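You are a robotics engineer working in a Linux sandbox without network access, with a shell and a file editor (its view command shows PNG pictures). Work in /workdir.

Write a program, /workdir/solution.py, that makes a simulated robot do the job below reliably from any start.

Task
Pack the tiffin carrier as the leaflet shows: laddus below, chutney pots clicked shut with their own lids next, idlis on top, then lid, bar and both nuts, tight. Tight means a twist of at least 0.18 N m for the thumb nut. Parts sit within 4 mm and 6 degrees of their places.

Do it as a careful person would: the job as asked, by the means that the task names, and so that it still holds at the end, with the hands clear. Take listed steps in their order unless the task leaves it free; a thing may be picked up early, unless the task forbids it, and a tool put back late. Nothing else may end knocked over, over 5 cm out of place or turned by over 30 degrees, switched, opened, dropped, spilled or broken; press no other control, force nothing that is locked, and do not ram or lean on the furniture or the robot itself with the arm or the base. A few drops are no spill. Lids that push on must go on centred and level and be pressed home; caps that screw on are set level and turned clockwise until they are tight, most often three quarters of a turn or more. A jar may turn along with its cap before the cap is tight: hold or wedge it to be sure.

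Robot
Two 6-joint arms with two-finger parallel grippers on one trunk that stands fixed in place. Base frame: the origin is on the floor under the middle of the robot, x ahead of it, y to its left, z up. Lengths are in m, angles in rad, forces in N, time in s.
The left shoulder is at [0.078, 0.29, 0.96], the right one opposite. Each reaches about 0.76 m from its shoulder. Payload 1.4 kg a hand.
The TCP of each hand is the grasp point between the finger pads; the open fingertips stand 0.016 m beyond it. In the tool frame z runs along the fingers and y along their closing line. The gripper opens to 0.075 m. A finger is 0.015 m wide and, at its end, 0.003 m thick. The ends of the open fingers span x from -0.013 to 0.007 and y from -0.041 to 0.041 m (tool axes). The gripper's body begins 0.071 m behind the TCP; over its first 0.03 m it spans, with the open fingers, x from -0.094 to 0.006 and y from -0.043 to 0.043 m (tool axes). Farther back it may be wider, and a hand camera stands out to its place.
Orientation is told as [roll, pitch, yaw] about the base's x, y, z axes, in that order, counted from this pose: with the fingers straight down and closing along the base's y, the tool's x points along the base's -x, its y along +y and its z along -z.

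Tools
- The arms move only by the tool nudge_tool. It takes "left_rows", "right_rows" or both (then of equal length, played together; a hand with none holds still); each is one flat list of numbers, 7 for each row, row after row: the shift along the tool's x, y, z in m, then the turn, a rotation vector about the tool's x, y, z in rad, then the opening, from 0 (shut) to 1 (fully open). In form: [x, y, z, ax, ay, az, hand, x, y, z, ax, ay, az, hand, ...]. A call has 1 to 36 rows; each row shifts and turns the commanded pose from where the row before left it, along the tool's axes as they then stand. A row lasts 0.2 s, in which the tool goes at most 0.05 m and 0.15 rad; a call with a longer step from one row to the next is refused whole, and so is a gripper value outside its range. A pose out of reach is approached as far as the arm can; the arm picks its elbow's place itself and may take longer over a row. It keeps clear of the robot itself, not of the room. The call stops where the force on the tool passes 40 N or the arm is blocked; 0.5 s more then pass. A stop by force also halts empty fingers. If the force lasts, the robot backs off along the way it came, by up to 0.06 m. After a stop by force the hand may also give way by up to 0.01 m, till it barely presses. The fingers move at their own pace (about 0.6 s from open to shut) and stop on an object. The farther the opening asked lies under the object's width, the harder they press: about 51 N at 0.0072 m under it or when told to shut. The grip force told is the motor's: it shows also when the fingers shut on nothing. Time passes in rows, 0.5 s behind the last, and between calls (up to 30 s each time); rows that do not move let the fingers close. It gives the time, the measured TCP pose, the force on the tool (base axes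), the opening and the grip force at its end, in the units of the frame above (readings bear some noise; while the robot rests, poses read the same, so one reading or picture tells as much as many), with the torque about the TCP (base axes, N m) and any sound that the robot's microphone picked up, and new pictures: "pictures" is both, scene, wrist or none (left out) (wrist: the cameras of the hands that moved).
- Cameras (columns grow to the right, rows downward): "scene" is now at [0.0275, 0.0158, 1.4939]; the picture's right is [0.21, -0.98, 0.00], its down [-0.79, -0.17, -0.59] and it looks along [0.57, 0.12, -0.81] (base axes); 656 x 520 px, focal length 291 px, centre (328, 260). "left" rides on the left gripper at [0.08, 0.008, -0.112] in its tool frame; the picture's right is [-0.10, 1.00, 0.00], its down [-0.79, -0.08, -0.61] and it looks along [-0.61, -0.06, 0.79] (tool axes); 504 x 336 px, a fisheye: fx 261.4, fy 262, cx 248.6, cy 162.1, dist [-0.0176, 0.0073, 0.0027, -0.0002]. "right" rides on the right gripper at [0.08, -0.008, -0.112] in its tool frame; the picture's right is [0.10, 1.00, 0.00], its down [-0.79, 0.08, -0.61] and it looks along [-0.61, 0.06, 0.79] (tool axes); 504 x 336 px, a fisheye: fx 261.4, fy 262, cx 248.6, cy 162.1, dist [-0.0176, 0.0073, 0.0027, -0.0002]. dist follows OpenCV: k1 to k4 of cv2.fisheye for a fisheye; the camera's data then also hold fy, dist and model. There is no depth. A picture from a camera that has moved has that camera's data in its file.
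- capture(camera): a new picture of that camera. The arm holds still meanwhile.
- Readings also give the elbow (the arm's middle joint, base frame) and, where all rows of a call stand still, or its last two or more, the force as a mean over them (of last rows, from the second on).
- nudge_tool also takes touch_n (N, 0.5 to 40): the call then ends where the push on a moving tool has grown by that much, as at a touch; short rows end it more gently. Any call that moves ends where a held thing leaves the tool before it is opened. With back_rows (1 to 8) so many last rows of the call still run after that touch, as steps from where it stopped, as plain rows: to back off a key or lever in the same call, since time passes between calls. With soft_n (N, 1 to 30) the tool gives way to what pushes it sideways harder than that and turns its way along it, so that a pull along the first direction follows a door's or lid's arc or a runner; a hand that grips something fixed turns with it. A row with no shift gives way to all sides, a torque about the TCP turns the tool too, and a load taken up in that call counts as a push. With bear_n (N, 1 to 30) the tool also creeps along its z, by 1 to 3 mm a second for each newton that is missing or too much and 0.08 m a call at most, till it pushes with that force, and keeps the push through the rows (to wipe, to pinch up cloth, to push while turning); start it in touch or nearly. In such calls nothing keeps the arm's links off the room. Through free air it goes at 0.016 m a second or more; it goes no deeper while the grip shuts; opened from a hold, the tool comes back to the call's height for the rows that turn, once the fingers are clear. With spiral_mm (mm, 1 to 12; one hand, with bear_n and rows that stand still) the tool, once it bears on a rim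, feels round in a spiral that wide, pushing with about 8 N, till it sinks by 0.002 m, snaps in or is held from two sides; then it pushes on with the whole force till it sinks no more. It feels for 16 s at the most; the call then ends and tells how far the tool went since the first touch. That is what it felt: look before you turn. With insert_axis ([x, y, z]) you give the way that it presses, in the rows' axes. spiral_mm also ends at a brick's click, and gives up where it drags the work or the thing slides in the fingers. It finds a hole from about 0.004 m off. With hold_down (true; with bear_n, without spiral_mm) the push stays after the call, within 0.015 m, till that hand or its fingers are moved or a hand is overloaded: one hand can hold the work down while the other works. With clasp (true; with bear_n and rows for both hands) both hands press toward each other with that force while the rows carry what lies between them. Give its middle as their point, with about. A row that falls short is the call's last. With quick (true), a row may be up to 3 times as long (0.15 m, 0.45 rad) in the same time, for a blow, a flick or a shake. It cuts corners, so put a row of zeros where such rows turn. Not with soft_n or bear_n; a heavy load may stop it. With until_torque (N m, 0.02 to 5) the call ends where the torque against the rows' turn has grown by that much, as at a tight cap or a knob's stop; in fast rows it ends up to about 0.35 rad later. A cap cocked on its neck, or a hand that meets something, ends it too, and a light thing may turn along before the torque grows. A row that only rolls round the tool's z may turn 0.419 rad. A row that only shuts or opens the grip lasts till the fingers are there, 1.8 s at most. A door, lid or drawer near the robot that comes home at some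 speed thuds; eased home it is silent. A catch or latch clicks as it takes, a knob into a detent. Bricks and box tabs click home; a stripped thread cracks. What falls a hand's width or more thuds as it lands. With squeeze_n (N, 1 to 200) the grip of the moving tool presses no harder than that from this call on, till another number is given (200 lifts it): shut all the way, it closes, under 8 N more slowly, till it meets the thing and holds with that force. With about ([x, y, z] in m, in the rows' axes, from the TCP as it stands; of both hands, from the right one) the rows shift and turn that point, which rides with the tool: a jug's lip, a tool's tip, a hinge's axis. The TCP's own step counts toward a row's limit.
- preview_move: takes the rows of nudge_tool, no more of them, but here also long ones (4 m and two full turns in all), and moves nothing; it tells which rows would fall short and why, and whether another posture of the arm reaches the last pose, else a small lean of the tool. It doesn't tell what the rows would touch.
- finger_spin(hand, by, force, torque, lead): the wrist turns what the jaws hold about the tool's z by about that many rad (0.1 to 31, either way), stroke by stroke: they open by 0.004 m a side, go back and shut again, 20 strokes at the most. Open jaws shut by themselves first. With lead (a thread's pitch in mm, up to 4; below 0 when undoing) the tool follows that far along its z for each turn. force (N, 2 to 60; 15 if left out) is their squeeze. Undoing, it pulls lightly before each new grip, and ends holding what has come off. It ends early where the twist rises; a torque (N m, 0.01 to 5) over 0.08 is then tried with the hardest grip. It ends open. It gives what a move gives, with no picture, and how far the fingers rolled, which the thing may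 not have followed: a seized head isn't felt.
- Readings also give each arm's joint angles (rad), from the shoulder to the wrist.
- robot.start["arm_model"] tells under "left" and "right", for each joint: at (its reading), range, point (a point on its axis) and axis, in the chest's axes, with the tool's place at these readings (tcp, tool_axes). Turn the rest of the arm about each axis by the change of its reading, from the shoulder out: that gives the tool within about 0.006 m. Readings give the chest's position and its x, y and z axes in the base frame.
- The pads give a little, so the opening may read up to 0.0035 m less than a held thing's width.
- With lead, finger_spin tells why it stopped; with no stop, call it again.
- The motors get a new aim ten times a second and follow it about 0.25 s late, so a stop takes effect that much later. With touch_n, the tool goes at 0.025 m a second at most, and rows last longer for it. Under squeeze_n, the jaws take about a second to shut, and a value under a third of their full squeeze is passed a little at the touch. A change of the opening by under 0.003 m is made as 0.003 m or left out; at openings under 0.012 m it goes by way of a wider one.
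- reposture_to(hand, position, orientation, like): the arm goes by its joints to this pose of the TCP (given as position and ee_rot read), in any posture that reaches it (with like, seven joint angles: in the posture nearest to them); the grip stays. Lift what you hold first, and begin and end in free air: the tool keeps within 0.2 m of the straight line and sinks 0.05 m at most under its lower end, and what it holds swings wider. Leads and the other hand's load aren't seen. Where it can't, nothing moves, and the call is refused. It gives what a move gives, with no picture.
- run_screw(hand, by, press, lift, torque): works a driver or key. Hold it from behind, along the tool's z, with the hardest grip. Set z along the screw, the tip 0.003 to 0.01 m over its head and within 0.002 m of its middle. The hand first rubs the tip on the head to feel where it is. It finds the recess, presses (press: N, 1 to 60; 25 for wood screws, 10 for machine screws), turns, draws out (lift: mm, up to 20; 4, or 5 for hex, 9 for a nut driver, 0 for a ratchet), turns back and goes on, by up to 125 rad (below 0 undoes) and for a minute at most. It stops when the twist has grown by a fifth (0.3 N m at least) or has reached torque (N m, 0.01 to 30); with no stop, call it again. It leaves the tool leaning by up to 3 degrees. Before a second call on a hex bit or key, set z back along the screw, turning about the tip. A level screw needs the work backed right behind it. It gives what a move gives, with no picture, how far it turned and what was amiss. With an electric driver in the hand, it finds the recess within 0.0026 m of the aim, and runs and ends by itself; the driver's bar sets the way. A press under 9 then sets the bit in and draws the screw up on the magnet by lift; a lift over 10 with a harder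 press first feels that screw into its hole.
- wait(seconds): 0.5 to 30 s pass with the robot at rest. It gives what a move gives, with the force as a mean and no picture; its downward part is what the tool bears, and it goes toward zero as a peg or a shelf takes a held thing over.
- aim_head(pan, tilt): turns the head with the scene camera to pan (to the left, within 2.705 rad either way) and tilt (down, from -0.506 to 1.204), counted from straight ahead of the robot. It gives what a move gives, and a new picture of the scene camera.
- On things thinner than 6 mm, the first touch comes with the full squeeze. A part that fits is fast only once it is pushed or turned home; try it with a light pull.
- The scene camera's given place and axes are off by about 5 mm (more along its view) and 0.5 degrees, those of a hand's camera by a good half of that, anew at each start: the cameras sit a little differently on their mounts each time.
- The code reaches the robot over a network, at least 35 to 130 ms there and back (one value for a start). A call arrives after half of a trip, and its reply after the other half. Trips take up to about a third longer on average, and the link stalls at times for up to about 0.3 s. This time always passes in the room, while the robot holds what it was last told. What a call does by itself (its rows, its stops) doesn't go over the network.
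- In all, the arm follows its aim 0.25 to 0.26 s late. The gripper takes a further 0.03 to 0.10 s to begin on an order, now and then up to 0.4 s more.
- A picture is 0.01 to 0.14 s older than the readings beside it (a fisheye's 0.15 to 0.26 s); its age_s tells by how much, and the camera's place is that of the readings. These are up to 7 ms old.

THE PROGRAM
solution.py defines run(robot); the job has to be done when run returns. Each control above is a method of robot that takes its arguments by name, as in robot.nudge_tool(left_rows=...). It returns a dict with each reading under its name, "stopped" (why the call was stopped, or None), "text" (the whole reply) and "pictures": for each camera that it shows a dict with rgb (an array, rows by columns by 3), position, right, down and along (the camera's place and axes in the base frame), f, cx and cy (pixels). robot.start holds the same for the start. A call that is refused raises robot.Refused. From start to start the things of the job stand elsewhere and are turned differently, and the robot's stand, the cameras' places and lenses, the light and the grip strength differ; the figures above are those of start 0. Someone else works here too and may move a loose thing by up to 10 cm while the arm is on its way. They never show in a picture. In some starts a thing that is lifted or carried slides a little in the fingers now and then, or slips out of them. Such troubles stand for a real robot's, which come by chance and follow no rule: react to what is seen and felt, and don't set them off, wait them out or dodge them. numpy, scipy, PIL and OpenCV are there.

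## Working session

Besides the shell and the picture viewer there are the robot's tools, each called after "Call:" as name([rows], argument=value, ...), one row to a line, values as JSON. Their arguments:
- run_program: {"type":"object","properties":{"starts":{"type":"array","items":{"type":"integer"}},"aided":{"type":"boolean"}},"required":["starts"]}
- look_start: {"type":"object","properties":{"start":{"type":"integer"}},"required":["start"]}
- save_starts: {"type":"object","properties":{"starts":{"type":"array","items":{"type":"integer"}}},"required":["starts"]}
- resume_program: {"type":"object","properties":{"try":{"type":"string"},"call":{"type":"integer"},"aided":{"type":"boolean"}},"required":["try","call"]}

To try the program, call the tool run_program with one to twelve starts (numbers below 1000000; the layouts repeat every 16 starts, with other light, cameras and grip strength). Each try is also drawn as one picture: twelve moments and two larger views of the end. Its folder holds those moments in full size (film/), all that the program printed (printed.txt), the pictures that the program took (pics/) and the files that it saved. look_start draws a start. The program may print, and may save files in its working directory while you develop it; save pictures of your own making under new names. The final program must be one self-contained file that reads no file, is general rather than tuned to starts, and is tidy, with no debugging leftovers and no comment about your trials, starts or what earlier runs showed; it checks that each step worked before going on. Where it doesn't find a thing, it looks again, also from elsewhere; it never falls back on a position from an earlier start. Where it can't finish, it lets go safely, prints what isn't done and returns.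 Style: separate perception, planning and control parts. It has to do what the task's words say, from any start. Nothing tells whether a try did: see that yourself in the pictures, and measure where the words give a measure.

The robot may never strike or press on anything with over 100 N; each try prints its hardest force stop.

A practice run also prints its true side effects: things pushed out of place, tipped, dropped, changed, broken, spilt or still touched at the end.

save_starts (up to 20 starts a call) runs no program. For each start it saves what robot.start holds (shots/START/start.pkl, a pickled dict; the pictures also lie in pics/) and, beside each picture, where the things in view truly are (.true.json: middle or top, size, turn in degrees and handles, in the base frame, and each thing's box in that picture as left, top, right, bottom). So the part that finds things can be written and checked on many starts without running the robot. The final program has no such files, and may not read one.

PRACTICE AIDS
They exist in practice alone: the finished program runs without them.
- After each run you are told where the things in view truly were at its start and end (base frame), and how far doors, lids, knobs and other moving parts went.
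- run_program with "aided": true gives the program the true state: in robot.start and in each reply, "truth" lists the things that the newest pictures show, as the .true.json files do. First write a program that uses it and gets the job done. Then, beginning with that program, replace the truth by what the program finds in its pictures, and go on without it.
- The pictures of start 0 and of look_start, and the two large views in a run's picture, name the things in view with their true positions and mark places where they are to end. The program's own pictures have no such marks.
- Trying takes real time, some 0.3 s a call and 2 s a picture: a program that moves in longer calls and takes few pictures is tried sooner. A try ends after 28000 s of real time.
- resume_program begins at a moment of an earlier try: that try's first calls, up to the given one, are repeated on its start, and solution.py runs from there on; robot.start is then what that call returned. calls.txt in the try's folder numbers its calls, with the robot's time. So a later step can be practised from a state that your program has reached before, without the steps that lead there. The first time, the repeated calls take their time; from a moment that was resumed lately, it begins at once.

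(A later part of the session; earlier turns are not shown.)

```bash
cd /workdir; sed -n 14,85p src/f_plan.py; cat src/h_job.py
```

```text
def spheres_round(cans):
    """Small spheres along the lower and upper edges of cans."""
    rings = [ring(np.array([x, y, z]), r - 0.002, "", max(6, int(r / 0.0016)))[0]
             for x, y, _, r, bottom, top in cans for z in {bottom + 0.002, max(top - 0.002, bottom + 0.002)}]
    points = np.vstack(rings)
    return np.c_[points, np.full(len(points), 0.002)]


def distance_to_cans(spheres, cans):
    """Least gap between each set of spheres and the cans, which count as standing on the table."""
    flat = np.float32(spheres.reshape(-1, 4))
    gaps = np.full(len(flat), AMPLE_ROOM, np.float32)
    index = np.arange(len(flat))
    x, y, z, r = flat.T
    for cx, cy, inner, outer, _, top in np.float32(cans[np.argsort(-cans[:, 5])]):
        low = z - r < top + AMPLE_ROOM
        if not low.all():
            index, x, y, z, r = (a[low] for a in (index, x, y, z, r))
        rho = np.sqrt((x - cx) ** 2 + (y - cy) ** 2)
        near = np.flatnonzero(rho - r < outer + AMPLE_ROOM)
        side = np.maximum(rho[near] - outer, inner - rho[near] if inner > 0 else -1)
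        above = z[near] - top
        here = np.hypot(np.maximum(side, 0), np.maximum(above, 0)) + np.minimum(np.maximum(side, above), 0) - r[near]
        gaps[index[near]] = np.minimum(gaps[index[near]], here)
    return gaps.reshape(spheres.shape[:-1]).min(-1)


def screened(points, eye, spheres):
    """Which points lie behind a sphere, seen from the eye."""
    rays, centres = unit(points - eye), spheres[:, :3] - eye
    along = np.clip(rays @ centres.T, 0, np.linalg.norm(points - eye, axis=1)[:, None])
    return ((centres ** 2).sum(1) - 2 * along * (rays @ centres.T) + along ** 2 < (spheres[:, 3] + 0.004) ** 2).any(1)


def next_try(misses, catch, view):
    """Where a rod most likely is, given where it was missed; pictures leave most doubt along the view."""
    places = grid(*[np.arange(-16, 17) * catch / 4] * 2, [0.0])
    chance = (1 + ((places @ view / 2.5) ** 2 + (places @ np.cross(EZ, view)) ** 2) / catch ** 2) ** -2.0
    for miss in misses:
        chance *= 1 - 0.9 * np.exp(-(np.linalg.norm((places - miss)[:, :2], axis=1) / (1.15 * catch)) ** 4)
    return places[chance.argmax()]


def path_length(way):
    steps = np.diff(way, axis=-2)
    return np.maximum(np.linalg.norm(steps[..., :3], axis=-1), ARM_LENGTH * np.linalg.norm(steps[..., 3:], axis=-1))


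def subdivided(way, parts):
    t = (np.arange(parts) / parts)[:, None]
    legs = way[..., :-1, None, :] * (1 - t) + way[..., 1:, None, :] * t
    return np.concatenate([legs.reshape(way.shape[:-2] + (-1, 6)), way[..., -1:, :]], -2)


class Goal:
    """A place for a thing, on another thing or else in the base frame; it is reached from this far above."""

    def __init__(self, base, offset, lift, cost=0.0):
        self.base, self.offset, self.lift, self.cost = base, offset, lift, cost

    @property
    def pose(self):
        return self.base.pose @ self.offset if self.base else self.offset

    def moved(self, by):
        return Goal(self.base, self.offset @ by, self.lift, self.cost)

    def above(self, height):
        return self.pose @ pose(p=EZ * height)


# =====================================================================================
# The job.
# =====================================================================================

PARKED = {"left": (0.14, 0.48, 0.99, 0.0, 0.0, 0.9), "right": (0.21, -0.30, 1.0, 0.0, 0.0, 0.0)}
PARTS = {"left": [(Tin(), 3), (Lid(), 1)],
         "right": [(Laddu(), 4), (Idli(), 4), (Cap("red"), 1), (Cap("green"), 1), (Pot("red"), 1), (Pot("green"), 1),
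                   (Bar(), 1), (Nut(), 2)]}


class Surveyor:
    def __init__(self, robot):
        self.robot = robot
        self.world = World(robot.start)
        self.planner = Planner(self.world)
        self.hands = {name: Hand(robot, self.world, self.planner, name) for name in HANDS}
        self.trays, self.frame, self.seat_votes = {}, None, {}

    # ---- looking round ----

    def park(self, hand):
        hand.go(hand_pose(PARKED[hand.name]))

    def overview(self, pan=0.1, tilt=0.98):
        reply = self.robot.aim_head(pan=pan, tilt=tilt)
        self.hands["left"].take_readings(reply)
        picture = self.world.develop("scene", reply["pictures"]["scene"])
        self.world.observe(picture, 3)
        return picture

    def find_layout(self):
        world = self.world
        for hand in self.hands.values():
            self.park(hand)
        for pan, tilt in ((0.1, 0.98), (0.35, 0.9), (-0.2, 0.9), (0.1, 1.15)):
            picture = self.overview(pan, tilt)
            for T in world.find_trays(picture):
                if all(gap(T, tray.pose)[0] > 0.2 for tray in world.all(Tray)):
                    world.track(picture, world.add(Tray(), T, on_level(0.01, 0.04)), 3)
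            if len(world.all(Tray)) == 2:
                self.trays = dict(zip(HANDS, sorted(world.all(Tray), key=lambda tray: -tray.pose[1, 3])))
                middle = np.mean([tray.pose[:3, 3] for tray in self.trays.values()], 0)
                for T in world.find(picture, Frame(), middle, 0.24, TABLE_Z):
                    if world.ground(T[:3, 3]) == TABLE_Z:
                        self.frame = world.add(Frame(), T, on_level(0.005, 0.1))
                        self.frame.packed = True
                        world.track(picture, self.frame)
                        self.planner.unknown_top = TABLE_Z + TRAY_FLOOR + HANDLE_Z + HANDLE_R
                        return
        raise Setback("the trays and the frame were not found")

    def stock(self, side):
        return [thing for thing in self.world.things if any(thing.part is part for part, _ in PARTS[side])]

    def missing(self, side, credit=0):
        counts = [(part, count - sum(t.part is part and t.credit >= credit for t in self.world.things))
                  for part, count in PARTS[side]]
        return [(part, count) for part, count in counts if count > 0]

    def take_stock(self, picture, side):
        world = self.world
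        for thing in self.stock(side):
            if thing.credit <= 0 or thing.sight == "missed" and thing.credit < 3:
                world.remove(thing)
        for part, count in self.missing(side):
            for T in world.find(picture, part, self.trays[side].pose[:3, 3], 0.2):
                if count > 0 and world.is_vacant(part, T):
                    world.track(picture, world.add(part, T, first_spread(part)))
                    count -= 1
        for tin in world.all(Tin):
            if tin.sight == "seen":
                self.seat_votes[tin] = self.seat_votes.get(tin, 0.0) + world.seat_evidence(picture, tin)

    def tour(self, hand, point, distances, count, tries=2):
        """Yields pictures of a point from several sides."""
        for view in self.planner.viewpoints(hand.name, point, distances, count, hand.opening):
            if hand.arm.slack(view) > 0.03:
                try:
                    hand.go(view)
                except Setback:
                    continue
                yield hand.look(tries)

    def calibrate(self, side):
        """Fixes an arm's errors by the edges of its tray, till several views in a row agree."""
        hand, tray = self.hands[side], self.trays[side]
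        before = self.world.state()
        for _ in range(3):
            agreed = 0
            for count in (1, 4):
                for _ in self.tour(hand, tray.pose[:3, 3] - 0.08 * EX, (0.29, 0.38), count, 3):
                    agreed += 1 if tray.sight == "seen" and tray.share > 0.65 else -1
            if agreed >= 3:
                return
            self.world.restore(before)
        raise Setback(f"the {side} hand's camera does not show its tray where it should")

    def survey(self, side):
        """Looks at a tray from many sides: this finds its parts and calibrates the arm further."""
        hand, tray = self.hands[side], self.trays[side]
        self.calibrate(side)
        for offset, count in ((0.01, 4), (0.08, 2), (-0.03, 3), (0.1, 3), (0.03, 4)):
            for picture in self.tour(hand, tray.pose[:3, 3] + offset * EX, (0.22, 0.33), count):
                self.take_stock(picture, side)
            if not self.missing(side, credit=2):
                break
        if self.missing(side, credit=1):
            raise Setback("not found: " + ", ".join(part.name for part, _ in self.missing(side, credit=1)))
        list(self.tour(hand, self.frame.pose[:3, 3] + 0.04 * EZ, (0.26, 0.38), 2, 3))
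        self.park(hand)
```

```bash
cd /workdir; cat src/i_steps.py
```

```text
# =====================================================================================
# Handling: picking things up, fitting them, and making good what goes wrong.
# =====================================================================================

COARSE = Tolerance(0.003, 0.01, 0.05, 0.06)
ROUGH = Tolerance(0.002, 0.005, 0.03, 0.04)
FAIR = Tolerance(0.0009, 0.0012, 0.025, 0.02)
LOOSE = Tolerance(0.001, 0.0012, 0.04, 0.1)
CLOSE = Tolerance(0.0007, 0.0015, 0.025, 0.008)
CENTRED = Tolerance(0.0005, 0.0015, 0.025, 0.1)


class Handler(Surveyor):
    def __init__(self, robot):
        super().__init__(robot)
        self.busy = self.hands["right"]     # the hand that is at work
        self.goal = None                    # of what it carries

    def use(self, name):
        """The hand for the next step; the other one makes way."""
        if self.busy.name != name:
            self.busy.come_out()
            self.park(self.busy)
            self.world.loosen(self.world.group(self.frame), on_level(0.002, 0.01))
        self.busy = self.hands[name]
        return self.busy

    # ---- keeping track ----

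    def look(self, hand, tries=1):
        """Takes a picture; what is not where it should be is looked for near there."""
        world, load = self.world, hand.held
        if load and load.part.period:
            world.loosen([load], SLIDE, hand.at)
        picture = hand.look(tries)
        if load and load.share < CLEAR_SHARE:
            world.regain(picture, load, 5 * SLIDE, hand.at)
        for thing in world.things:
            if thing.sight == "missed" and not (thing.packed or thing.holder or isinstance(thing.part, Tray)):
                world.refind(picture, thing)
        return picture

    def locate(self, hand, thing):
        """Looks round for a thing, first from where it would show best if it had stayed put."""
        views = self.planner.poses_facing(hand.name, thing.pose[:3, 3], (0.17, 0.27), hand.opening)
        view = self.planner.clearest(hand.name, views[:30], [thing], hand.opening)
        if view is not None:
            hand.go(view)
            self.look(hand, 3)
            if thing.sight == "seen":
                return
        places = [(thing.pose[:3, 3], 4)] + [(other.pose[:3, 3], 3) for other in (self.trays[hand.name], self.frame)]
        for place, count in places:
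            for picture in self.tour(hand, place + 0.02 * EZ, (0.22, 0.36), count):
                if thing.sight == "seen" or self.world.refind(picture, thing, 0.2, place):
                    return
        raise Missing(thing)

    def confirm(self, hand, thing, place):
        """Makes sure that a thing still stands at this place."""
        self.look(hand)
        distance, angle = gap(place, thing.pose)
        if thing.sight == "missed":
            raise Missing(thing)
        if distance > 0.008 or thing.part.period and angle > 0.12:
            raise Setback(f"the {thing} has been moved")

    def carrier(self):
        return [thing for thing in self.world.things if thing.packed and not thing.covered]

    def hover(self, hand, place, seen=False):
        """Goes to a pose over the carrier, which place() works out, and makes sure that the carrier is there."""
        hand.come_out()
        hand.go(place(), 0.02 if hand.held else 0.028)
        self.look(hand, 2)
        wide = [thing for thing in self.carrier() if thing.part.radius > 0.05]
        if not (seen or any(thing.sight == "seen" for thing in wide)):
            self.locate(hand, max(wide, key=lambda thing: thing.pose[2, 3]))
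            hand.go(place(), 0.02)
            self.look(hand, 2)
        hand.way_out = hand.at[2, 3]

    # ---- picking up and putting down ----

    def pick(self, hand, thing, hold, lift):
        place = thing.pose
        hand.come_out()
        hand.opening = thing.opening
        hand.go(shifted(place @ hold, EZ * (lift if thing.packed and not thing.part.period else HOVER)))
        self.confirm(hand, thing, place)
        hand.way_out = hand.at[2, 3]
        hand.settle(shifted(thing.pose @ hold, EZ * (hand.at - thing.pose @ hold)[2, 3]), COARSE, tries=2)
        hand.straight(shifted(thing.pose @ hold, EZ * 0.001))
        hand.settle(thing.pose @ hold, FAIR, tries=6)
        self.confirm(hand, thing, place)
        if thing.packed:
            hand.way_out = hand.at[2, 3] + lift
        hand.shut_on(thing, hold)
        hand.come_out()
        self.look(hand, 2)

    def fetch(self, hand, things, goals):
        """Picks up one of these things, unless the hand has one; gives it and its goal."""
        if not hand.held:
            self.pick(hand, *self.planner.best_hold(hand.name, things, goals)[1:], goals[0].lift)
        self.goal = self.planner.best_goal(hand.name, hand.held, goals)
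        return hand.held, self.goal

    def approach(self, hand, goal):
        """Carries a thing to above its goal; with a wide one, by way of a pose from which the carrier shows."""
        def place():
            return hand.bringing(goal.above(goal.lift))

        seen = False
        if hand.held.part.radius > 0.05:
            shifts = [r * heading(a) + z * EZ for r, z in ((0.05, 0.005), (0.08, 0.01)) for a in np.arange(12) * np.pi / 6]
            view = self.planner.clearest(hand.name, np.array([shifted(place(), by) for by in shifts]), self.carrier(), hand.width)
            if view is not None:
                hand.go(view, 0.02)
                self.look(hand, 2)
                seen = any(thing.sight == "seen" for thing in self.carrier())
        self.hover(hand, place, seen)
        hand.settle(place(), ROUGH, hand.held.pose[:3, 3], 4)

    def height(self, thing, goal, points=np.zeros((1, 3))):
        """How high the highest of these points of a thing stands over its place at the goal."""
        return (apply(inverse(goal.pose) @ self.world.where(thing), points) - points)[..., 2].max()

    def dip_through(self, hand, goal, height, before, beyond, tolerance, point):
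        """Takes exact aim with a held thing from a little farther up, and dips it through a height over its goal."""
        def start():
            return hand.before_dip(hand.bringing(goal.above(height)), before, point)

        tolerance = tolerance.along(-hand.swing(point) / hand.swing(point)[2])
        hand.straight(start())
        for _ in range(3):
            self.look(hand, 3)
            if tolerance.allows(hand.at, start(), point):
                break
            hand.settle(start(), tolerance, point)
        if hand.held.sight == "missed":
            raise Setback(f"the {hand.held} has shifted in the fingers")
        hand.dip((apply(hand.at, point) - apply(hand.bringing(goal.above(height)), point))[2] + beyond, point)

    def enter(self, hand, goal, mouth, holes):
        """Brings the holes of a held part over the rods' tips, which it meets this high over its goal."""
        thing, part, misses = hand.held, hand.held.part, []
        point, tolerance = apply(thing.pose, holes.mean(0)), CLOSE if part.period else CENTRED
        view = unit((inverse(goal.pose) @ hand.at)[:3, 0] * [1, 1, 0])
        for _ in range(10):
            aim = goal.moved(pose(p=next_try(misses, part.catch, view)))
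            self.world.loosen([self.frame], on_level(0.0004, 0.004) * isinstance(part, Nut))
            self.dip_through(hand, aim, mouth, part.sight, 0.0085, tolerance, point)
            self.look(hand)
            if 0.0025 < mouth - self.height(thing, goal, holes) < 0.006:
                hand.dip(0.004, point)
                self.look(hand)
            if mouth - self.height(thing, goal, holes) > 0.0055:
                return
            misses.append(apply(inverse(goal.pose) @ self.world.where(thing), holes.mean(0)))
            hand.dip(-0.008 - part.sight, point)
        raise Setback(f"the {thing} does not go onto the rods")

    def lower(self, hand, goal, tolerance, overshoot):
        """Takes a held thing straight down to its goal."""
        thing = hand.held
        hand.straight(hand.bringing(goal.above(0.007)), free=False)
        self.look(hand)
        hand.settle(hand.bringing(goal.above(0.006)), tolerance, thing.pose[:3, 3], 8)
        hand.straight(hand.bringing(goal.above(-overshoot)), 0.004, free=False)

    def leave(self, hand, goal, spread, drop=0.004):
        """Lets go of a thing that is no higher than this over its goal, and looks where it has come to rest."""
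        thing = hand.held
        if self.height(thing, goal) > drop:
            raise Setback(f"the {thing} does not go all the way down")
        hand.let_go()
        self.world.put(thing, goal.pose, spread, goal.base)
        self.world.loosen(self.world.group(self.frame), on_level(0.0005, 0.004))
        hand.come_out()
        picture = self.look(hand, 2)
        if thing.sight != "seen":
            self.world.regain(picture, thing, 2.5 * spread)
        if thing.sight != "seen":
            self.locate(hand, thing)

    def approve(self, thing, goal):
        """Counts a thing as packed for good, if it sits at its goal."""
        off = move_of(inverse(goal.pose) @ thing.pose)
        if np.hypot(*off[:2]) > thing.part.play or abs(off[2]) > 0.75 * thing.part.play or np.hypot(*off[3:5]) > 0.08:
            raise Setback(f"the {thing} does not sit right")
        thing.done = True

    def set_down(self, hand, goal):
        """Sets what the hand holds on the table or a tray."""
        thing = hand.held
        hand.go(hand.bringing(goal.above(goal.lift)), 0.016)
        self.look(hand, 2)
        hand.way_out = hand.at[2, 3] + 0.02
        self.lower(hand, goal, ROUGH, 0.002)
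        hand.let_go()
        self.world.set_down(thing)
        hand.come_out()
        self.locate(hand, thing)

    def put_back(self, hand):
        self.goal = None
        self.set_down(hand, self.planner.best_goal(hand.name, hand.held, [Goal(None, hand.held.home, HOVER)]))

    # ---- setbacks ----

    def recover(self, setback, let_go):
        """Gets the hands into the open, finds again what has gone missing, and puts a load back if told to."""
        hand, goal, missing = self.busy, self.goal, getattr(setback, "thing", None)
        if hand.has_lost_load():
            missing = hand.held
            if goal and goal.base and np.hypot(*(self.world.where(missing) - goal.pose)[:2, 3]) < 0.015:
                self.world.put(missing, goal.pose, np.array([0.003, 0.003, 0.003, 0.03, 0.03, 0.0]), goal.base)
            else:
                self.world.set_down(missing)
        for each in self.hands.values():
            each.come_out()
        if missing and not missing.holder:
            self.locate(hand, missing)
        elif hand.held and let_go:
            self.put_back(hand)

    def persist(self, step, *arguments, tries=7):
        """Does a step, and tries it again after setbacks; every other time with a fresh hold."""
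        setback = None
        for attempt in range(tries):
            try:
                if setback:
                    self.recover(setback, attempt % 2 == 0)
                return step(*arguments)
            except Setback as latest:
                print(latest)
                setback = latest
        raise setback

    def withdraw(self):
        """Puts back what a hand still holds, or else opens it low over where that came from, and parks both hands."""
        def clear():
            self.recover(None, True)
            for hand in (self.busy, self.hands[other_hand(self.busy.name)]):
                self.park(hand)

        def give_up():
            hand = self.busy
            if hand.held:
                hand.go(hand.bringing(shifted(hand.held.home, 0.003 * EZ)), 0.012)
                hand.let_go()
            for hand in self.hands.values():
                hand.set_grip(MAX_OPENING if hand.way_out is None else hand.width + 0.012)
                hand.rise(0.05)

        for attempt in (clear, clear, clear, give_up):
            try:
                return attempt()
            except Exception as trouble:
                print(f"the hands are not clear: {trouble}")
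```

```bash
cd /workdir; cat src/j_pack.py; cat dev/trial.py
```

```text
# =====================================================================================
# The steps of the leaflet.
# =====================================================================================

SNUG_TWIST, TIGHT_TWIST = 0.12, 0.30
WIND_STEP = 0.025
NUT_OPENING = Nut.width + Nut.release
GRIPPING = Tolerance(0.0012, 0.002, 0.04, 0.15)


class Packer(Handler):
    def __init__(self, robot):
        super().__init__(robot)
        self.stack = []         # what has been threaded on the rods
        self.nuts = {}          # by the side of their rod

    def to_do(self, kind, colour=None):
        """The things of a kind that are yet to be packed; one that lies amiss in the carrier comes first."""
        things = [thing for thing in self.world.all(kind) if not thing.done and colour in (None, thing.part.colour)]
        return [thing for thing in things if thing.packed] or things

    def sort_tins(self):
        self.planner.unknown_top = TABLE_Z
        tins = sorted(self.world.all(Tin), key=lambda tin: -self.seat_votes.get(tin, 0.0))
        for tin in tins:
            tin.part = PotTin() if tin is tins[0] else DividedTin()

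    def table_edge(self, y):
        """How far ahead the table begins."""
        world, picture = self.world, self.overview()
        first_tray = min(tray.pose[0, 3] for tray in self.trays.values()) - TRAY_HALF_X
        places, wood, free = world.top_view(picture, "wood", np.array([first_tray - 0.04, y, TABLE_Z]), 0.09)
        wooden = wood.sum(1) > 0.8 * free.sum(1) + 10
        return places[wooden.argmax(), 0, 0] + 0.01 if wooden.any() else first_tray

    def work_spot(self):
        """Where both arms reach over the frame."""
        y = max(apply(self.trays["right"].pose, [-0.13, TRAY_HALF_Y, 0])[1] + 0.085, -0.06)
        spot = np.array([max(self.table_edge(y) + 0.07, 0.27), y, TABLE_Z])
        return flat_pose(*spot, bearing(spot - self.world.arms["right"].kin.shoulder) - np.pi / 2)

    def place_frame(self):
        frame, world, goal = self.frame, self.world, Goal(None, self.work_spot(), 0.03)
        for _ in range(4):
            distance, angle = min((gap(frame.pose @ T, goal.pose) for T in frame.part.turns()), key=lambda g: g[1])
            if distance < 0.015 and angle < 0.15 and not frame.holder:
                return
            hand = self.use(frame.holder or max(HANDS, key=lambda name: self.planner.best_hold(name, [frame], [goal])[0]))
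            self.set_down(hand, self.fetch(hand, [frame], [goal])[1])
        raise Setback("the frame does not stay where it is put")

    def thread(self, name, kind):
        """Puts a tin, the lid or the bar on the rods, down onto what is there."""
        hand, things = self.use(name), self.to_do(kind)
        part = things[0].part
        z = PLATE_H + TIN_STEP * min(len(self.stack), 3) + (LID_EAR_Z if kind is Bar else 0.0)
        mouth, holes = ROD_TOP - part.hole - z, grid([-ROD_X, ROD_X], [0], [part.hole])
        thing, goal = self.fetch(hand, things, [Goal(self.frame, pose(p=EZ * z), mouth + 0.014)])
        self.approach(hand, goal)
        self.enter(hand, goal, mouth, holes)
        self.lower(hand, goal, FAIR, 0.003)
        for covered in self.carrier():
            covered.covered = not covered.part.period
        self.leave(hand, goal, np.array([0.001, 0.001, 0.0015, 0.015, 0.015, 0.012]))
        self.approve(thing, goal)
        self.stack.append(thing)

    def add_food(self, kind):
        """Puts a laddu or an idli into the free quarter of the top tin that is hardest to reach."""
        hand, tin, things = self.use("right"), self.stack[-1], self.to_do(kind)
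        part = things[0].part
        taken = [apply(inverse(tin.pose), thing.pose[:3, 3]) for thing in self.world.all(kind) if thing.done]
        places = [place for place in FOOD_RING * heading((np.arange(4) + 0.5) * np.pi / 2)
                  if not any((np.sign(place[:2]) == np.sign(other[:2])).all() for other in taken)]
        quarters = [[Goal(tin, pose(p=place + EZ * (TIN_FLOOR + drop)), TIN_H + 0.004, 0.5 * drop)
                     for drop in part.drops] for place in places]
        goals = min(quarters, key=lambda goals: self.planner.goal_ease(hand.name, part, goals[1], part.holds(), things).max())
        thing, goal = self.fetch(hand, things, goals)
        self.approach(hand, goal)
        self.lower(hand, goal, LOOSE, 0.0)
        hand.settle(hand.bringing(goal.pose), LOOSE, thing.pose[:3, 3], 8)
        if np.hypot(*(self.world.where(thing) - goal.pose)[:2, 3]) > 0.0025:
            raise Setback(f"the {thing} does not get to its place")
        drop = goal.offset[2, 3] - TIN_FLOOR
        rest = goal.moved(pose(p=-EZ * drop))
        self.leave(hand, rest, np.array([0.0015, 0.0015, 0.001, 0.0, 0.0, 0.0]), drop + 0.003)
        self.approve(thing, rest)

    def add_pot(self, colour):
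        hand, tin = self.use("right"), self.stack[-1]
        side = np.sign(tin.pose[1, 0]) * (1 if colour == "green" else -1)
        goals = [Goal(tin, pose(p=[side * SEAT_X, 0, TIN_FLOOR]), TIN_H + 0.008)]
        pot, goal = self.fetch(hand, self.to_do(Pot, colour), goals)
        self.approach(hand, goal)
        self.lower(hand, goal, FAIR, 0.002)
        self.leave(hand, goal, np.array([0.001, 0.001, 0.001, 0.01, 0.01, 0.0]), 0.002)
        self.approve(pot, goal)

    def close_pot(self, colour):
        """Sets a pot's own lid on it, and presses it till it clicks."""
        hand, (cap,) = self.use("right"), self.to_do(Cap, colour)
        pot = next(pot for pot in self.world.all(Pot) if pot.part.colour == colour)
        if not (hand.clicked and cap.packed):
            hand.clicked = False
            self.set_cap(hand, cap, pot)
            self.click(hand, cap, pot)
        if not hand.clicked:
            raise Setback(f"the {cap} did not click")
        cap.done = True

    def set_cap(self, hand, cap, pot):
        _, goal = self.fetch(hand, [cap], [Goal(pot, pose(p=EZ * (POT_H - CAP_SKIRT)), 0.045)])
        if pot.covered:
            pot.covered = False
            self.world.loosen([pot], on_level(0.0015, 0.0))
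        self.approach(hand, goal)
        self.dip_through(hand, goal, CAP_SKIRT, 0.003, 0.0025, CENTRED, cap.pose[:3, 3])
        pot.covered = True
        self.leave(hand, goal, np.array([0.001, 0.001, 0.002, 0.03, 0.03, 0.0]), CAP_SKIRT + 0.003)

    def click(self, hand, cap, pot):
        """Presses on the middle of a pot's lid with the shut fingers, harder each time."""
        if lean_of(cap.pose) > 0.12:
            raise Setback(f"the {cap} lies askew")
        push = inverse(cap.pose) @ self.planner.best_push(hand.name, apply(cap.pose, EZ * CAP_H), [pot, cap])
        hand.opening = 0.0
        self.hover(hand, lambda: shifted(cap.pose @ push, 0.025 * EZ))
        hand.straight(shifted(cap.pose @ push, 0.004 * EZ))
        hand.settle(shifted(cap.pose @ push, 0.003 * EZ), LOOSE, FINGERTIP[0], 5)
        hand.straight(shifted(cap.pose @ push, -0.002 * EZ), 0.004, free=False)
        for force in (12, 20, 26, 32, 36):
            if not hand.clicked:
                hand.press(force, FINGERTIP[0])
        hand.come_out()
        self.world.loosen([cap], np.array([0.0005, 0.0005, 0.002, 0.02, 0.02, 0.0]))
        self.look(hand, 2)

    # ---- the nuts ----

    def add_nut(self, side):
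        """Sets a nut on a rod, where it slides down to the thread."""
        hand, self.frame.part = self.use("right"), StackedFrame()
        rod = Goal(self.frame, pose(p=[side * ROD_X, 0, ROD_TOP - NUT_SLIDE]), NUT_SLIDE + 0.017)
        nut, goal = self.fetch(hand, self.to_do(Nut), [rod])
        self.approach(hand, goal)
        self.enter(hand, goal, NUT_SLIDE, np.zeros((1, 3)))
        self.nuts[side] = nut
        hand.let_go()
        self.world.put(nut, goal.pose, np.array([0.001, 0.001, 0.001, 0.01, 0.01, 0.0]), self.frame)
        nut.done = True

    def nut_gap(self, nut):
        """How far a nut has yet to go down its rod."""
        return nut.pose[2, 3] - (self.frame.pose[2, 3] + ROD_TOP - NUT_SLIDE - NUT_TRAVEL)

    def reach_round(self, hand, nut, hold):
        """Brings the open fingers round a nut; gives the point of the hand that lies on its axis."""
        point = inverse(hold)[:3, 3]
        hand.relax()
        hand.set_grip(NUT_OPENING, hand.squeeze)
        if np.linalg.norm(apply(hand.at, point) - nut.pose[:3, 3]) < 0.012:
            hand.spin(hand_coordinates(nut.pose @ hold)[5] - hand_coordinates(hand.at)[5], point)
            hand.relax()
        else:
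            self.hover(hand, lambda: shifted(nut.pose @ hold, EZ * HOVER))
        distance, angle = gap(hand.at, nut.pose @ hold)
        if distance > 0.003 or angle > 0.07:
            hand.straight(nut.pose @ hold)
        self.world.loosen(self.world.group(self.frame), on_level(0.001, 0.01))
        self.look(hand)
        hand.settle(nut.pose @ hold, GRIPPING, point, 3)
        return point

    def pinch_nut(self, hand, nut, squeeze):
        hand.set_grip(0.0, squeeze)
        if not hand.grips(nut.part):
            raise Missing(nut)

    def run_down(self, side, spare):
        """Turns a nut, stroke by stroke, till it bears on the bar or is only a spare distance short of it."""
        if side not in self.nuts or not self.nuts[side].done:
            self.add_nut(side)
        nut, stops, turned = self.nuts[side], 0, 0.0
        hand = self.use(self.planner.turning_hand(nut))
        while self.nut_gap(nut) > spare:
            if turned > 10 * 2 * np.pi:
                raise Setback("the nut does not go down its rod")
            hold, angle = self.planner.stroke(hand.name, nut, NUT_OPENING, np.pi)
            point = self.reach_round(hand, nut, hold)
            self.pinch_nut(hand, nut, LIGHT_SQUEEZE)
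            turned += max(angle, 1.5)
            try:
                hand.spin(-angle, point, 3.0, until_torque=SNUG_TWIST)
            except Stopped:
                stops += 1
                if self.nut_gap(nut) < 0.0015 * stops:
                    return
            else:
                nut.pose, stops = shifted(nut.pose, -EZ * PITCH * angle / (2 * np.pi)), 0
            self.world.loosen([nut], np.array([0, 0, 0.0002, 0, 0, 0]))

    def tighten(self, name):
        """One hand turns the nut on its side till the twist, beyond that of the empty hand, is well over
        what is asked. The other hand holds the other nut, so that the carrier does not turn along."""
        nuts = dict(zip(HANDS, sorted(self.nuts.values(), key=lambda nut: -nut.pose[1, 3])))
        hand, nut = self.hands[name], nuts[name]
        helper, handle = self.hands[other_hand(name)], nuts[other_hand(name)]
        if helper.way_out is None:
            self.use(helper.name)
        self.reach_round(helper, handle, self.planner.steadying_hold(helper.name, handle, NUT_OPENING, nut.pose[:3, 3]))
        self.pinch_nut(helper, handle, FULL_SQUEEZE)
        self.busy = hand
        for _ in range(10):
            hold, angle = self.planner.stroke(name, nut, NUT_OPENING, 1.4)
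            point = self.reach_round(hand, nut, hold)
            idle = max(list(hand.wind(point, WIND_STEP, 4))[1:])
            hand.relax()
            self.pinch_nut(hand, nut, FULL_SQUEEZE)
            for twist in hand.wind(point, WIND_STEP, int(angle / WIND_STEP) - 4):
                print("twist %.2f %.2f" % (twist, idle), "%.3f" % hand_coordinates(hand.at)[5])
                if twist - idle > TIGHT_TWIST:
                    hand.relax()
                    hand.set_grip(NUT_OPENING)
                    return
        raise Setback("the nut does not get tight")

    def steps(self):
        """What is to be done, in the order of the leaflet: a name, a method and its arguments."""
        colours = ("green", "red")
        return ([("finding the trays and the frame", self.find_layout)]
                + [(f"finding the parts on the {side}", self.survey, side) for side in ("right", "left")]
                + [("telling the tins apart", self.sort_tins), ("setting the frame ready", self.place_frame),
                   ("the bottom tin", self.thread, "left", DividedTin)]
                + [(f"laddu {count}", self.add_food, Laddu) for count in range(1, 5)]
                + [("the pot tin", self.thread, "left", PotTin)]
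                + [(f"the {colour} pot", self.add_pot, colour) for colour in colours]
                + [(f"the {colour} pot's lid", self.close_pot, colour) for colour in colours]
                + [("the top tin", self.thread, "left", DividedTin)]
                + [(f"idli {count}", self.add_food, Idli) for count in range(1, 5)]
                + [("the lid", self.thread, "left", Lid), ("the bar", self.thread, "right", Bar)]
                + [("putting on a nut", self.run_down, side, 0.001) for side in (1, -1)]
                + [("running a nut down", self.run_down, side, -0.002) for side in (-1, 1)]
                + [(f"tightening the {name} nut", self.tighten, name) for name in ("right", "left", "right")])


def run(robot):
    packer = Packer(robot)
    steps = packer.steps()
    try:
        while steps:
            packer.persist(*steps[0][1:])
            steps.pop(0)
        print("the tiffin carrier is packed")
    except Exception as trouble:
        print(f"{trouble}; not done: " + ", ".join(name for name, *_ in steps))
    packer.withdraw()
from harness import *
import harness
def show(job):
    for t in job.world.things: say('  ', t, mm(job.world.where(t)[:3, 3]), '%.1f' % np.degrees(yaw_of(t.pose)), '%.2f' % job.seat_votes.get(t, 0))
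def rel(job, thing, goal): return mm(move_of(inverse(goal.pose) @ job.world.where(thing)))
def true_stack(job):
    T = harness.R.seen; f = [x for x in T if x['name'] == 'tiffin frame']
    if not f: return ''
    F = flat_pose(*f[0]['centre'][:2], .74, np.radians(f[0]['yaw'])); out = ['frame %s %s|' % (mm(F[:2, 3]), f[0]['yaw'])]
    for x in T:
        p = apply(inverse(F), x['centre'])
        if np.hypot(*p[:2]) < .085 and x is not f[0]: out.append('%s(%.0f,%.0f,z%.0f%s%s)' % (x['name'].split()[-1], *(p[:2] * 1e3), (x['foot_top_z'][0] - .74) * 1e3, ',y%.0f' % wrap(x['yaw'] - f[0]['yaw'], 180) if x['size'][0] > .1 or 'nut' in x['name'] else '', ',t%s' % x['tilt'] if x['tilt'] else ''))
    return ' '.join(out)
def steps(job, tag, upto=99):
    try:
        for i, (name, step, *args) in enumerate(job.steps()):
            if i > (-1 if tag is None else tag) and i <= upto:
                say('STEP', i, name); job.persist(step, *args); checkpoint(job, i); say('TRUE', true_stack(job))
        if upto == 99: print('ALL DONE')
    except Setback: print('GAVE UP at', name)
    if upto == 99: job.withdraw(); job.overview()
    print(true_stack(job))
def collide(job, tag):
    rb = harness.R._r; rng = np.random.default_rng(int(rb.start['left_position'][0] * 1e4)); out = []
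    def goto(h, c):
        return rb.reposture_to(hand=h, position=[float(v) for v in c[:3]], orientation=[float(v) for v in c[3:]])
    def hold(h, p, tilts):
        k = job.world.arms[h].kin
        for _ in range(200):
            T = flat_pose(*p, bearing(p - k.shoulder) + rng.uniform(-1.7, 1.7)) @ hand_pose([0, 0, 0, 0, -rng.uniform(*tilts), 0])
            if k.slack(k.solve(T)) > 0.12: return T
    for h in HANDS: goto(h, np.array(PARKED[h]) + [0, 0, .02, 0, 0, 0])
    for i in range(24):
        A = HANDS[i % 2]; B = other_hand(A); kA, kB = (job.world.arms[h].kin for h in (A, B))
        spot = np.array([rng.uniform(.31, .41), rng.uniform(-.06, .12), .975]); d = heading(bearing(spot - job.world.arms['right'].kin.shoulder) + np.pi / 2) * ROD_X * (1 if A == 'left' else -1)
        TA = hold(A, spot + d, (.15, .8))
        if TA is None: continue
        try:
            goto(B, np.array(PARKED[B]) + [0, 0, .02, 0, 0, 0]); c = hand_coordinates(TA); goto(A, c + [0, 0, .02, 0, 0, 0])
            rb.nudge_tool(left_rows=[0] * 6 + [.4], right_rows=[0] * 6 + [.5]); r = rb.nudge_tool(left_rows=[0] * 6 + [.4], right_rows=[0] * 6 + [.5])
        except rb.Refused as e: print(e); continue
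        T0 = hand_pose(np.array(PARKED[B]) + [0, 0, .02, 0, 0, 0])
        for _ in range(25):
            TB = hold(B, spot - d, (.15, .8))
            if TB is None: continue
            v = unit(unit(d) + .5 * rng.normal(size=3) * [1, 1, .5] - .3 * EZ)
            Ts = [T0] + [shifted(TB, v * s) for s in np.r_[-.11, np.linspace(-.1, .1, 34)]]
            rows = [float(x) for a, b in zip(Ts, Ts[1:]) for x in (*move_of(inverse(a) @ b), .5)]
            try: p = rb.preview_move(**{B + '_rows': rows}); out.append((A, r[A + '_joint angles'], r[A + '_grip_width'], hand_pose(c + [0, 0, .02, 0, 0, 0]), Ts, p['text'], {k: v for k, v in p.items() if k not in ('text', 'truth')}))
            except rb.Refused as e: print(e)
        pickle.dump(out, open('collide.pkl', 'wb'))
```

```bash
cd /workdir; cat src/e_world.py
```

```text
# =====================================================================================
# Perception 2: the world. One Kalman filter holds the errors of both arms, of the scene
# camera and of every thing's pose, so each picture calibrates the robot as well.
# =====================================================================================

HANDS = ("left", "right")
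CELL = 0.002
GOOD_SHARE, CLEAR_SHARE = 0.5, 0.7      # of a part's edges that lie where they should
SLIDE = np.array([0.0006, 0.0001, 0.0006, 0.008, 0.015, 0.008])     # of a thing in the fingers, between two looks


def other_hand(hand):
    return HANDS[1 - HANDS.index(hand)]


def on_level(shift, yaw):
    """Spread of a pose that may change only by sliding on a level top."""
    return np.array([shift, shift, 0.0, 0.0, 0.0, yaw])


def all_round(shift, angle):
    return np.array([shift] * 3 + [angle] * 3)


def first_spread(part):
    spread = on_level(0.004, 0.08 if part.period else 0.0)
    spread[2] = LADDU_CUP if isinstance(part, Laddu) else 0.0
    return spread


def placed_cans(cans, T):
    cans = np.array(cans, float).reshape(-1, 6)
    feet = apply(T, cans[:, [0, 1, 4]])
    return np.c_[feet[:, :2], cans[:, 2:4], feet[:, 2], feet[:, 2] + cans[:, 5] - cans[:, 4]]


class Thing:
    def __init__(self, part, T, slot):
        self.part = part
        self.pose = T           # in the holder's tool frame while it is held, else in the base frame
        self.slot = slot
        self.holder = None
        self.packed = False     # moves along with the frame
        self.done = False       # is where the leaflet wants it
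        self.covered = False    # no longer worth looking for
        self.home = T           # where it last stood loose
        self.lost = False
        self.sight = "unseen"   # in the last picture: "seen", "missed" or "unseen"
        self.share = 0.0
        self.credit = 0         # times seen, less times missed

    def __repr__(self):
        return self.part.name

    @property
    def opening(self):
        """Of the fingers on their way to it."""
        return self.part.width + (self.part.release + 0.002 if self.packed else self.part.spare)


class World:
    def __init__(self, start):
        self.arms = {hand: ArmModel(start, hand) for hand in HANDS}
        self.slots = {"left": slice(0, 36), "right": slice(36, 72), "scene": slice(72, 78)}
        self.doubt = np.diag(np.r_[ArmModel.SPREAD, ArmModel.SPREAD, 0.005, 0.005, 0.008, [0.01] * 3] ** 2)
        self.scene_error = np.zeros(6)
        self.last_q = {hand: arm.q for hand, arm in self.arms.items()}
        self.gains = {camera: (np.ones(3), 0) for camera in self.slots}
        self.things = []

    # ---- state ----

    def add(self, part, T, spread):
        n = len(self.doubt)
        self.things.append(Thing(part, T, slice(n, n + 6)))
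        self.doubt = np.pad(self.doubt, (0, 6))
        self.doubt[n:, n:] = np.diag(spread ** 2)
        return self.things[-1]

    def remove(self, thing):
        self.things.remove(thing)
        self.doubt[thing.slot] = 0
        self.doubt[:, thing.slot] = 0

    def state(self):
        return (self.doubt.copy(), self.scene_error, [arm.errors.copy() for arm in self.arms.values()],
                [thing.pose for thing in self.things])

    def restore(self, state):
        """Forgets what was learnt since that state."""
        self.doubt, self.scene_error = state[0].copy(), state[1]
        for arm, errors in zip(self.arms.values(), state[2]):
            arm.errors = errors.copy()
        for thing, T in zip(self.things, state[3]):
            thing.pose = T

    def all(self, kind):
        return [thing for thing in self.things if isinstance(thing.part, kind)]

    def where(self, thing):
        return self.arms[thing.holder].tool() @ thing.pose if thing.holder else thing.pose

    def camera(self, picture):
        if picture.camera == "scene":
            return picture.stated @ small_move(self.scene_error)
        return self.arms[picture.camera].camera()

    def cans(self, without=()):
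        """Bulk of the things, in the base frame."""
        return np.vstack([placed_cans([], np.eye(4))] + [placed_cans(thing.part.cans(), self.where(thing))
                                                         for thing in self.things if not (thing in without or thing.lost)])

    def ground(self, point):
        """Height of the tray or table under a point."""
        for tray in self.all(Tray):
            x, y, _ = np.abs(apply(inverse(tray.pose), point))
            if x < TRAY_HALF_X and y < TRAY_HALF_Y:
                return TABLE_Z + TRAY_FLOOR
        return TABLE_Z

    def hand_motion(self, hand):
        J = np.zeros((6, len(self.doubt)))
        if hand:
            J[:, self.slots[hand]] = self.arms[hand].sensitivity()
        return J

    def camera_motion(self, picture):
        J = self.hand_motion(picture.camera if picture.camera in HANDS else None)
        last = self.slots[picture.camera].stop
        J[:, last - 6:last] = adjoint(self.camera(picture))
        return J

    def relative_motion(self, thing, motion):
        """How a thing moves (in its own frame) with the state, against something that has this motion."""
        J = adjoint(inverse(self.where(thing))) @ (self.hand_motion(thing.holder) - motion)
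        J[:, thing.slot] += np.eye(6)
        return J

    def correct(self, x):
        for hand, arm in self.arms.items():
            arm.errors = arm.errors + x[self.slots[hand]]
        self.scene_error = self.scene_error + x[self.slots["scene"]]
        for thing in self.things:
            thing.pose = thing.pose @ small_move(x[thing.slot])

    def loosen(self, things, spread, about_pose=None):
        """These things may have moved together by so much, in the axes of a pose (else of the first)."""
        about_pose = self.where(things[0]) if about_pose is None else about_pose
        G = np.zeros((len(self.doubt), 6))
        for thing in things:
            G[thing.slot] = adjoint(inverse(self.where(thing)) @ about_pose) * spread
        self.doubt += G @ G.T

    def group(self, thing):
        return [thing] + [other for other in self.things if thing.packed and other.packed and other is not thing]

    def hand_over(self, thing, holder):
        """Lets a thing ride with a hand, or with the table if the holder is None."""
        T, J = self.where(thing), self.relative_motion(thing, self.hand_motion(holder))
        self.doubt[thing.slot] = J @ self.doubt
        self.doubt[:, thing.slot] = self.doubt @ J.T
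        thing.holder = holder
        thing.pose = inverse(self.arms[holder].tool()) @ T if holder else T

    def put(self, thing, T, spread, on=None):
        """Sets a thing's pose (base frame) afresh; if it rests on another, it shares that one's doubt."""
        thing.pose, thing.holder, thing.lost = T, None, False
        thing.packed, thing.done = bool(on) or isinstance(thing.part, Frame), False
        J = np.zeros((6, len(self.doubt)))
        if on:
            J[:, on.slot] = adjoint(inverse(T) @ on.pose)
        self.doubt[thing.slot] = J @ self.doubt
        self.doubt[:, thing.slot] = self.doubt @ J.T
        self.doubt[thing.slot, thing.slot] += np.diag(spread ** 2)

    def set_down(self, thing):
        """A thing has come to stand level on the table or a tray, about under where it left the hand."""
        T = self.where(thing)
        self.put(thing, flat_pose(*T[:2, 3], self.ground(T[:3, 3]), yaw_of(T)), first_spread(thing.part))

    def let_drift(self):
        """What the arm models do not explain changes as the arms move."""
        for hand, arm in self.arms.items():
            keep = 0.98 * np.exp(-np.linalg.norm((arm.q - self.last_q[hand]) * [3, 3, 3, 2, 2, 1]))
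            index = np.arange(len(self.doubt))[self.slots[hand]][ArmModel.DRIFT]
            arm.errors[ArmModel.DRIFT] *= keep
            self.doubt[index] *= keep
            self.doubt[:, index] *= keep
            self.doubt[index, index] += (1 - keep ** 2) * ArmModel.DRIFT_SPREAD ** 2
            self.last_q[hand] = arm.q

    # ---- pictures ----

    def develop(self, camera, shot):
        """Makes a picture of a shot: colours balanced, the robot masked out."""
        (old, weight), (new, count) = self.gains[camera], colour_gains(shot)
        if count:
            self.gains[camera] = (old * weight + new * count) / (weight + count), weight + count
        picture = Picture(camera, shot, self.gains[camera][0])
        self.let_drift()
        to_camera = inverse(self.camera(picture))
        for hand, arm in self.arms.items():
            if hand == camera:
                picture.cover(carried(to_camera @ arm.tool(), hand_spheres(arm.opening)[:-len(CAMERA_BOOM)]), 4)
            else:
                picture.cover(carried(to_camera, arm.spheres()), 5)
        return picture

    def shown(self, picture, part, T, without):
        """Which points of a part's outline are in plain view at this pose."""
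        camera = self.camera(picture)
        eye = apply(inverse(T), camera[:3, 3])
        points = joined(part.outline(eye))[0]
        seen = apply(inverse(camera) @ T, points)
        shown = (seen[:, 2] > 0.02) & (np.linalg.norm(seen, axis=1) < (1.5 if picture.camera == "scene" else 0.55))
        if (shown & picture.is_free(picture.pixel(seen))).sum() < 8:
            return np.zeros(len(points), bool)
        if part.period:
            shown &= ~hidden(points, eye, np.array(part.cans()), -0.0007)
        return shown & ~hidden(apply(T, points) + 0.0015 * EZ, camera[:3, 3], self.cans(without), 0.001)

    def observe(self, picture, tries=1):
        """Fits every known thing in the picture, the surest first, and learns from each."""
        for thing in sorted(self.things, key=lambda t: (t.holder != picture.camera, -t.part.radius)):
            thing.sight = "unseen"
            if not (thing.covered or thing.lost):
                self.track(picture, thing, tries)

    def track(self, picture, thing, tries=1):
        shown = self.shown(picture, thing.part, self.where(thing), [thing])
        if not shown.any():
            return
        J = self.relative_motion(thing, self.camera_motion(picture))
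        doubt = J @ self.doubt @ J.T + np.diag(on_level(0.001, 0.015 if thing.part.period else 0.0) ** 2)
        guess = inverse(self.camera(picture)) @ self.where(thing)
        if isinstance(thing.part, Tray) and np.trace(doubt[:3, :3]) > 0.005 ** 2:
            guess, doubt = rough_tray_pose(picture, guess, doubt)
        best, dice = None, np.random.default_rng(0)
        for attempt in range(tries):
            off = dice.multivariate_normal(np.zeros(6), doubt, check_valid="ignore") * (attempt > 0)
            sighting = Sighting(picture, thing.part, guess @ small_move(off), doubt, shown)
            if best is None or sighting.support > best.support:
                best = sighting
            if best.share > 0.8:
                break
        thing.share, thing.sight = best.share, "unseen"
        if best.expected < max(12, 0.2 * len(shown)):
            return
        if best.share >= GOOD_SHARE:
            thing.sight = "seen"
            thing.credit += 1
            self.fuse(picture, thing, best)
        elif best.share < 0.35:
            thing.sight = "missed"
            thing.credit -= 1

    def regain(self, picture, thing, spread, about_pose=None):
        """Looks for a thing in a wider range round where it should be."""
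        before, sight, share = self.state(), thing.sight, thing.share
        self.loosen([thing], spread, about_pose)
        self.track(picture, thing, 10)
        if thing.sight != "seen" or thing.share < 0.55 + 0.45 * share:
            self.restore(before)
            thing.sight, thing.share = sight, share

    def fuse(self, picture, thing, sighting):
        def linearised():
            miss = move_of(inverse(self.where(thing)) @ self.camera(picture) @ sighting.pose)
            H = sighting.rows @ self.relative_motion(thing, self.camera_motion(picture))
            return sighting.rows @ miss + sighting.rest, H, H @ self.doubt @ H.T + np.eye(len(H))

        miss, H, S = linearised()
        if miss @ np.linalg.solve(S, miss) > 30:
            if thing.holder and sighting.share < CLEAR_SHARE:
                return
            if thing.holder:
                self.loosen([thing], 4 * SLIDE, self.arms[thing.holder].tool())
            elif thing.packed:
                self.loosen(self.group(thing), on_level(0.002, 0.02))
                self.loosen([thing], all_round(0.0005, 0.005) * (not isinstance(thing.part, Frame)))
            elif not isinstance(thing.part, Tray):
                self.loosen([thing], on_level(0.003, 0.03 if thing.part.period else 0.0))
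            miss, H, S = linearised()
        noise = max(1.0, miss @ np.linalg.solve(S, miss) / 12)
        x = np.zeros(len(self.doubt))
        for _ in range(2):
            miss, H, S = linearised()
            gain = np.linalg.solve(S + (noise ** 2 - 1) * np.eye(len(H)), H @ self.doubt).T
            step = gain @ (miss + H @ x) - x
            self.correct(step)
            x += step
        self.doubt -= gain @ H @ self.doubt
        self.doubt = (self.doubt + self.doubt.T) / 2

    # ---- finding things afresh ----

    def top_view(self, picture, colour, centre, half):
        """Cells on a level through the centre: their places, which have the colour, which are in view."""
        ticks = np.arange(-half, half, CELL)
        places = (grid(ticks, ticks, [0.0]) + centre).reshape(len(ticks), len(ticks), 3)
        seen = apply(inverse(self.camera(picture)), places)
        at = picture.pixel(seen)
        free = picture.is_free(at) & (seen[..., 2] > 0.02)
        return places, np.float32(free & picture.has_colour(at, colour)), np.float32(free)

    def find_trays(self, picture):
        """Poses of the trays that show in the picture."""
        places, purple, _ = self.top_view(picture, "purple", np.array([0.55, 0.0, TABLE_Z + TRAY_RIM]), 0.85)
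        purple = cv2.morphologyEx(np.uint8(purple), cv2.MORPH_OPEN, np.ones((3, 3), np.uint8))
        labels, count = ndimage.label(ndimage.binary_closing(purple, iterations=3))
        poses = []
        for label in range(1, count + 1):
            points = np.float32(places[labels == label][:, :2])
            if len(points) * CELL ** 2 > 0.025:
                (x, y), size, angle = cv2.minAreaRect(points)
                if 0.27 < min(size) and max(size) < 0.38:
                    poses.append(flat_pose(x, y, TABLE_Z, wrap(np.radians(angle), np.pi / 2)))
        return poses

    def patches(self, picture, part, centre, half):
        """Places and turns at which a patch of the part's colour has about its shape, the best first."""
        places, coloured, free = self.top_view(picture, part.colour, centre + EZ * part.face, half + 0.09)
        cans = np.array(part.cans(), float)
        size = int((np.abs(cans[:, 0]) + cans[:, 3]).max() / CELL) + 6
        cells = grid(*[np.arange(-size, size + 1) * CELL] * 2, [0.0])
        yaws = np.arange(0, part.period, np.pi / 18) if part.period else [0.0]
        scores = []
        for yaw in yaws:
            local = cells @ turn(EZ * yaw)
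            outside = (np.linalg.norm(local[:, None, :2] - cans[:, :2], axis=2) - cans[:, 3]).min(1)
            score = 0.0
            for sign, kernel in ((1, (outside < 0) & (outside > -0.025)), (-1, (outside > 0.003) & (outside < 0.011))):
                kernel = np.float32(kernel.reshape(2 * size + 1, -1)) / kernel.sum()
                score += sign * cv2.filter2D(coloured, -1, kernel) / np.maximum(cv2.filter2D(free, -1, kernel), 0.6)
            scores.append(score)
        best = np.max(scores, 0)
        near = np.abs(places - centre)[..., :2].max(-1) < half
        peaks = np.argwhere(near & (best > 0.22) & (best >= ndimage.maximum_filter(best, 11)))
        peaks = sorted(map(tuple, peaks), key=lambda cell: -best[cell])[:10]
        return [(places[cell], yaws[np.argmax([score[cell] for score in scores])]) for cell in peaks]

    def is_vacant(self, part, T):
        return not any(self.overlaps(part, T, other.part, other.pose) for other in self.things
                       if not (other.lost or other.holder))

    def find(self, picture, part, centre, half, level=None):
        """Poses at which a part that is not yet known shows near a place, the clearest first."""
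        level_at = self.ground if level is None else lambda point: level
        found = []
        for place, yaw in self.patches(picture, part, np.r_[centre[:2], level_at(centre)], half):
            T = flat_pose(*place[:2], level_at(place), yaw)
            if not self.is_vacant(part, T):
                continue
            camera, shown = self.camera(picture), self.shown(picture, part, T, [])
            if shown.sum() < 0.4 * len(shown):
                continue
            doubt = np.diag(np.array([0.004, 0.004, 0.001, 0.004, 0.004, 0.1 if part.period else 0.0]) ** 2)
            sighting = Sighting(picture, part, inverse(camera) @ T, doubt, shown, lenient=False)
            if sighting.share > 0.6 and sighting.expected > 0.4 * len(shown):
                T = camera @ sighting.pose
                found.append((sighting.support, flat_pose(*T[:2, 3], level_at(place), yaw_of(T))))
        return [T for _, T in sorted(found, key=lambda pair: -pair[0])]

    def refind(self, picture, thing, half=0.13, centre=None):
        """Looks for a thing that may have been moved; the carrier moves as a whole."""
        carrying, old = thing.packed and thing.part.period, thing.pose
        group = self.group(thing) if carrying else [thing]
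        for member in group:
            member.lost = True
        found = self.find(picture, thing.part, old[:3, 3] if centre is None else centre, half,
                          old[2, 3] if carrying else None)
        for member in group:
            member.lost = False
        if found:
            new = min(found[0] @ thing.part.turns(), key=lambda T: gap(T, old)[1])
            if carrying:
                for member in group:
                    member.pose = new @ inverse(old) @ member.pose
                self.loosen(group, first_spread(thing.part))
            else:
                self.put(thing, new, first_spread(thing.part))
            self.track(picture, thing)
        return bool(found)

    @staticmethod
    def overlaps(part, T, other, other_T):
        if isinstance(other, Tray) or not -other.height + 0.005 < other_T[2, 3] - T[2, 3] < part.height - 0.005:
            return False
        return any(np.linalg.norm((apply(other_T, [x, y, 0]) - T[:3, 3])[:2]) < 0.8 * (r + part.radius)
                   for x, y, _, r, _, _ in other.cans() if not (other.height > part.height + 0.01 and r > 0.05
                                                                and T[2, 3] > other_T[2, 3] + 0.001))

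    def seat_evidence(self, picture, tin):
        """Positive where a tin shows the two seats of the pots, negative where it shows dividers."""
        T = inverse(self.camera(picture)) @ self.where(tin)
        eye = inverse(T)[:3, 3]
        seats = [ring(np.array([s * SEAT_X, 0, SEAT_H]), SEAT_R, "steel", 40) for s in (1, -1)]
        walls = [line(-0.05 * a + EZ * DIVIDER_H, 0.05 * a + EZ * DIVIDER_H, b, "steel", 40) for a, b in ((EX, EY), (EY, EX))]
        means = []
        for points, _, out, _ in (joined(seats), joined(walls)):
            strength, free = picture.line_strength(apply(T, points), out @ T[:3, :3].T)
            free &= ~hidden(points, eye, np.array(tin.part.cans()), 0.001)
            if free.sum() < 20:
                return 0.0
            means.append(np.median(strength[free]))
        return float(means[0] - means[1])
```

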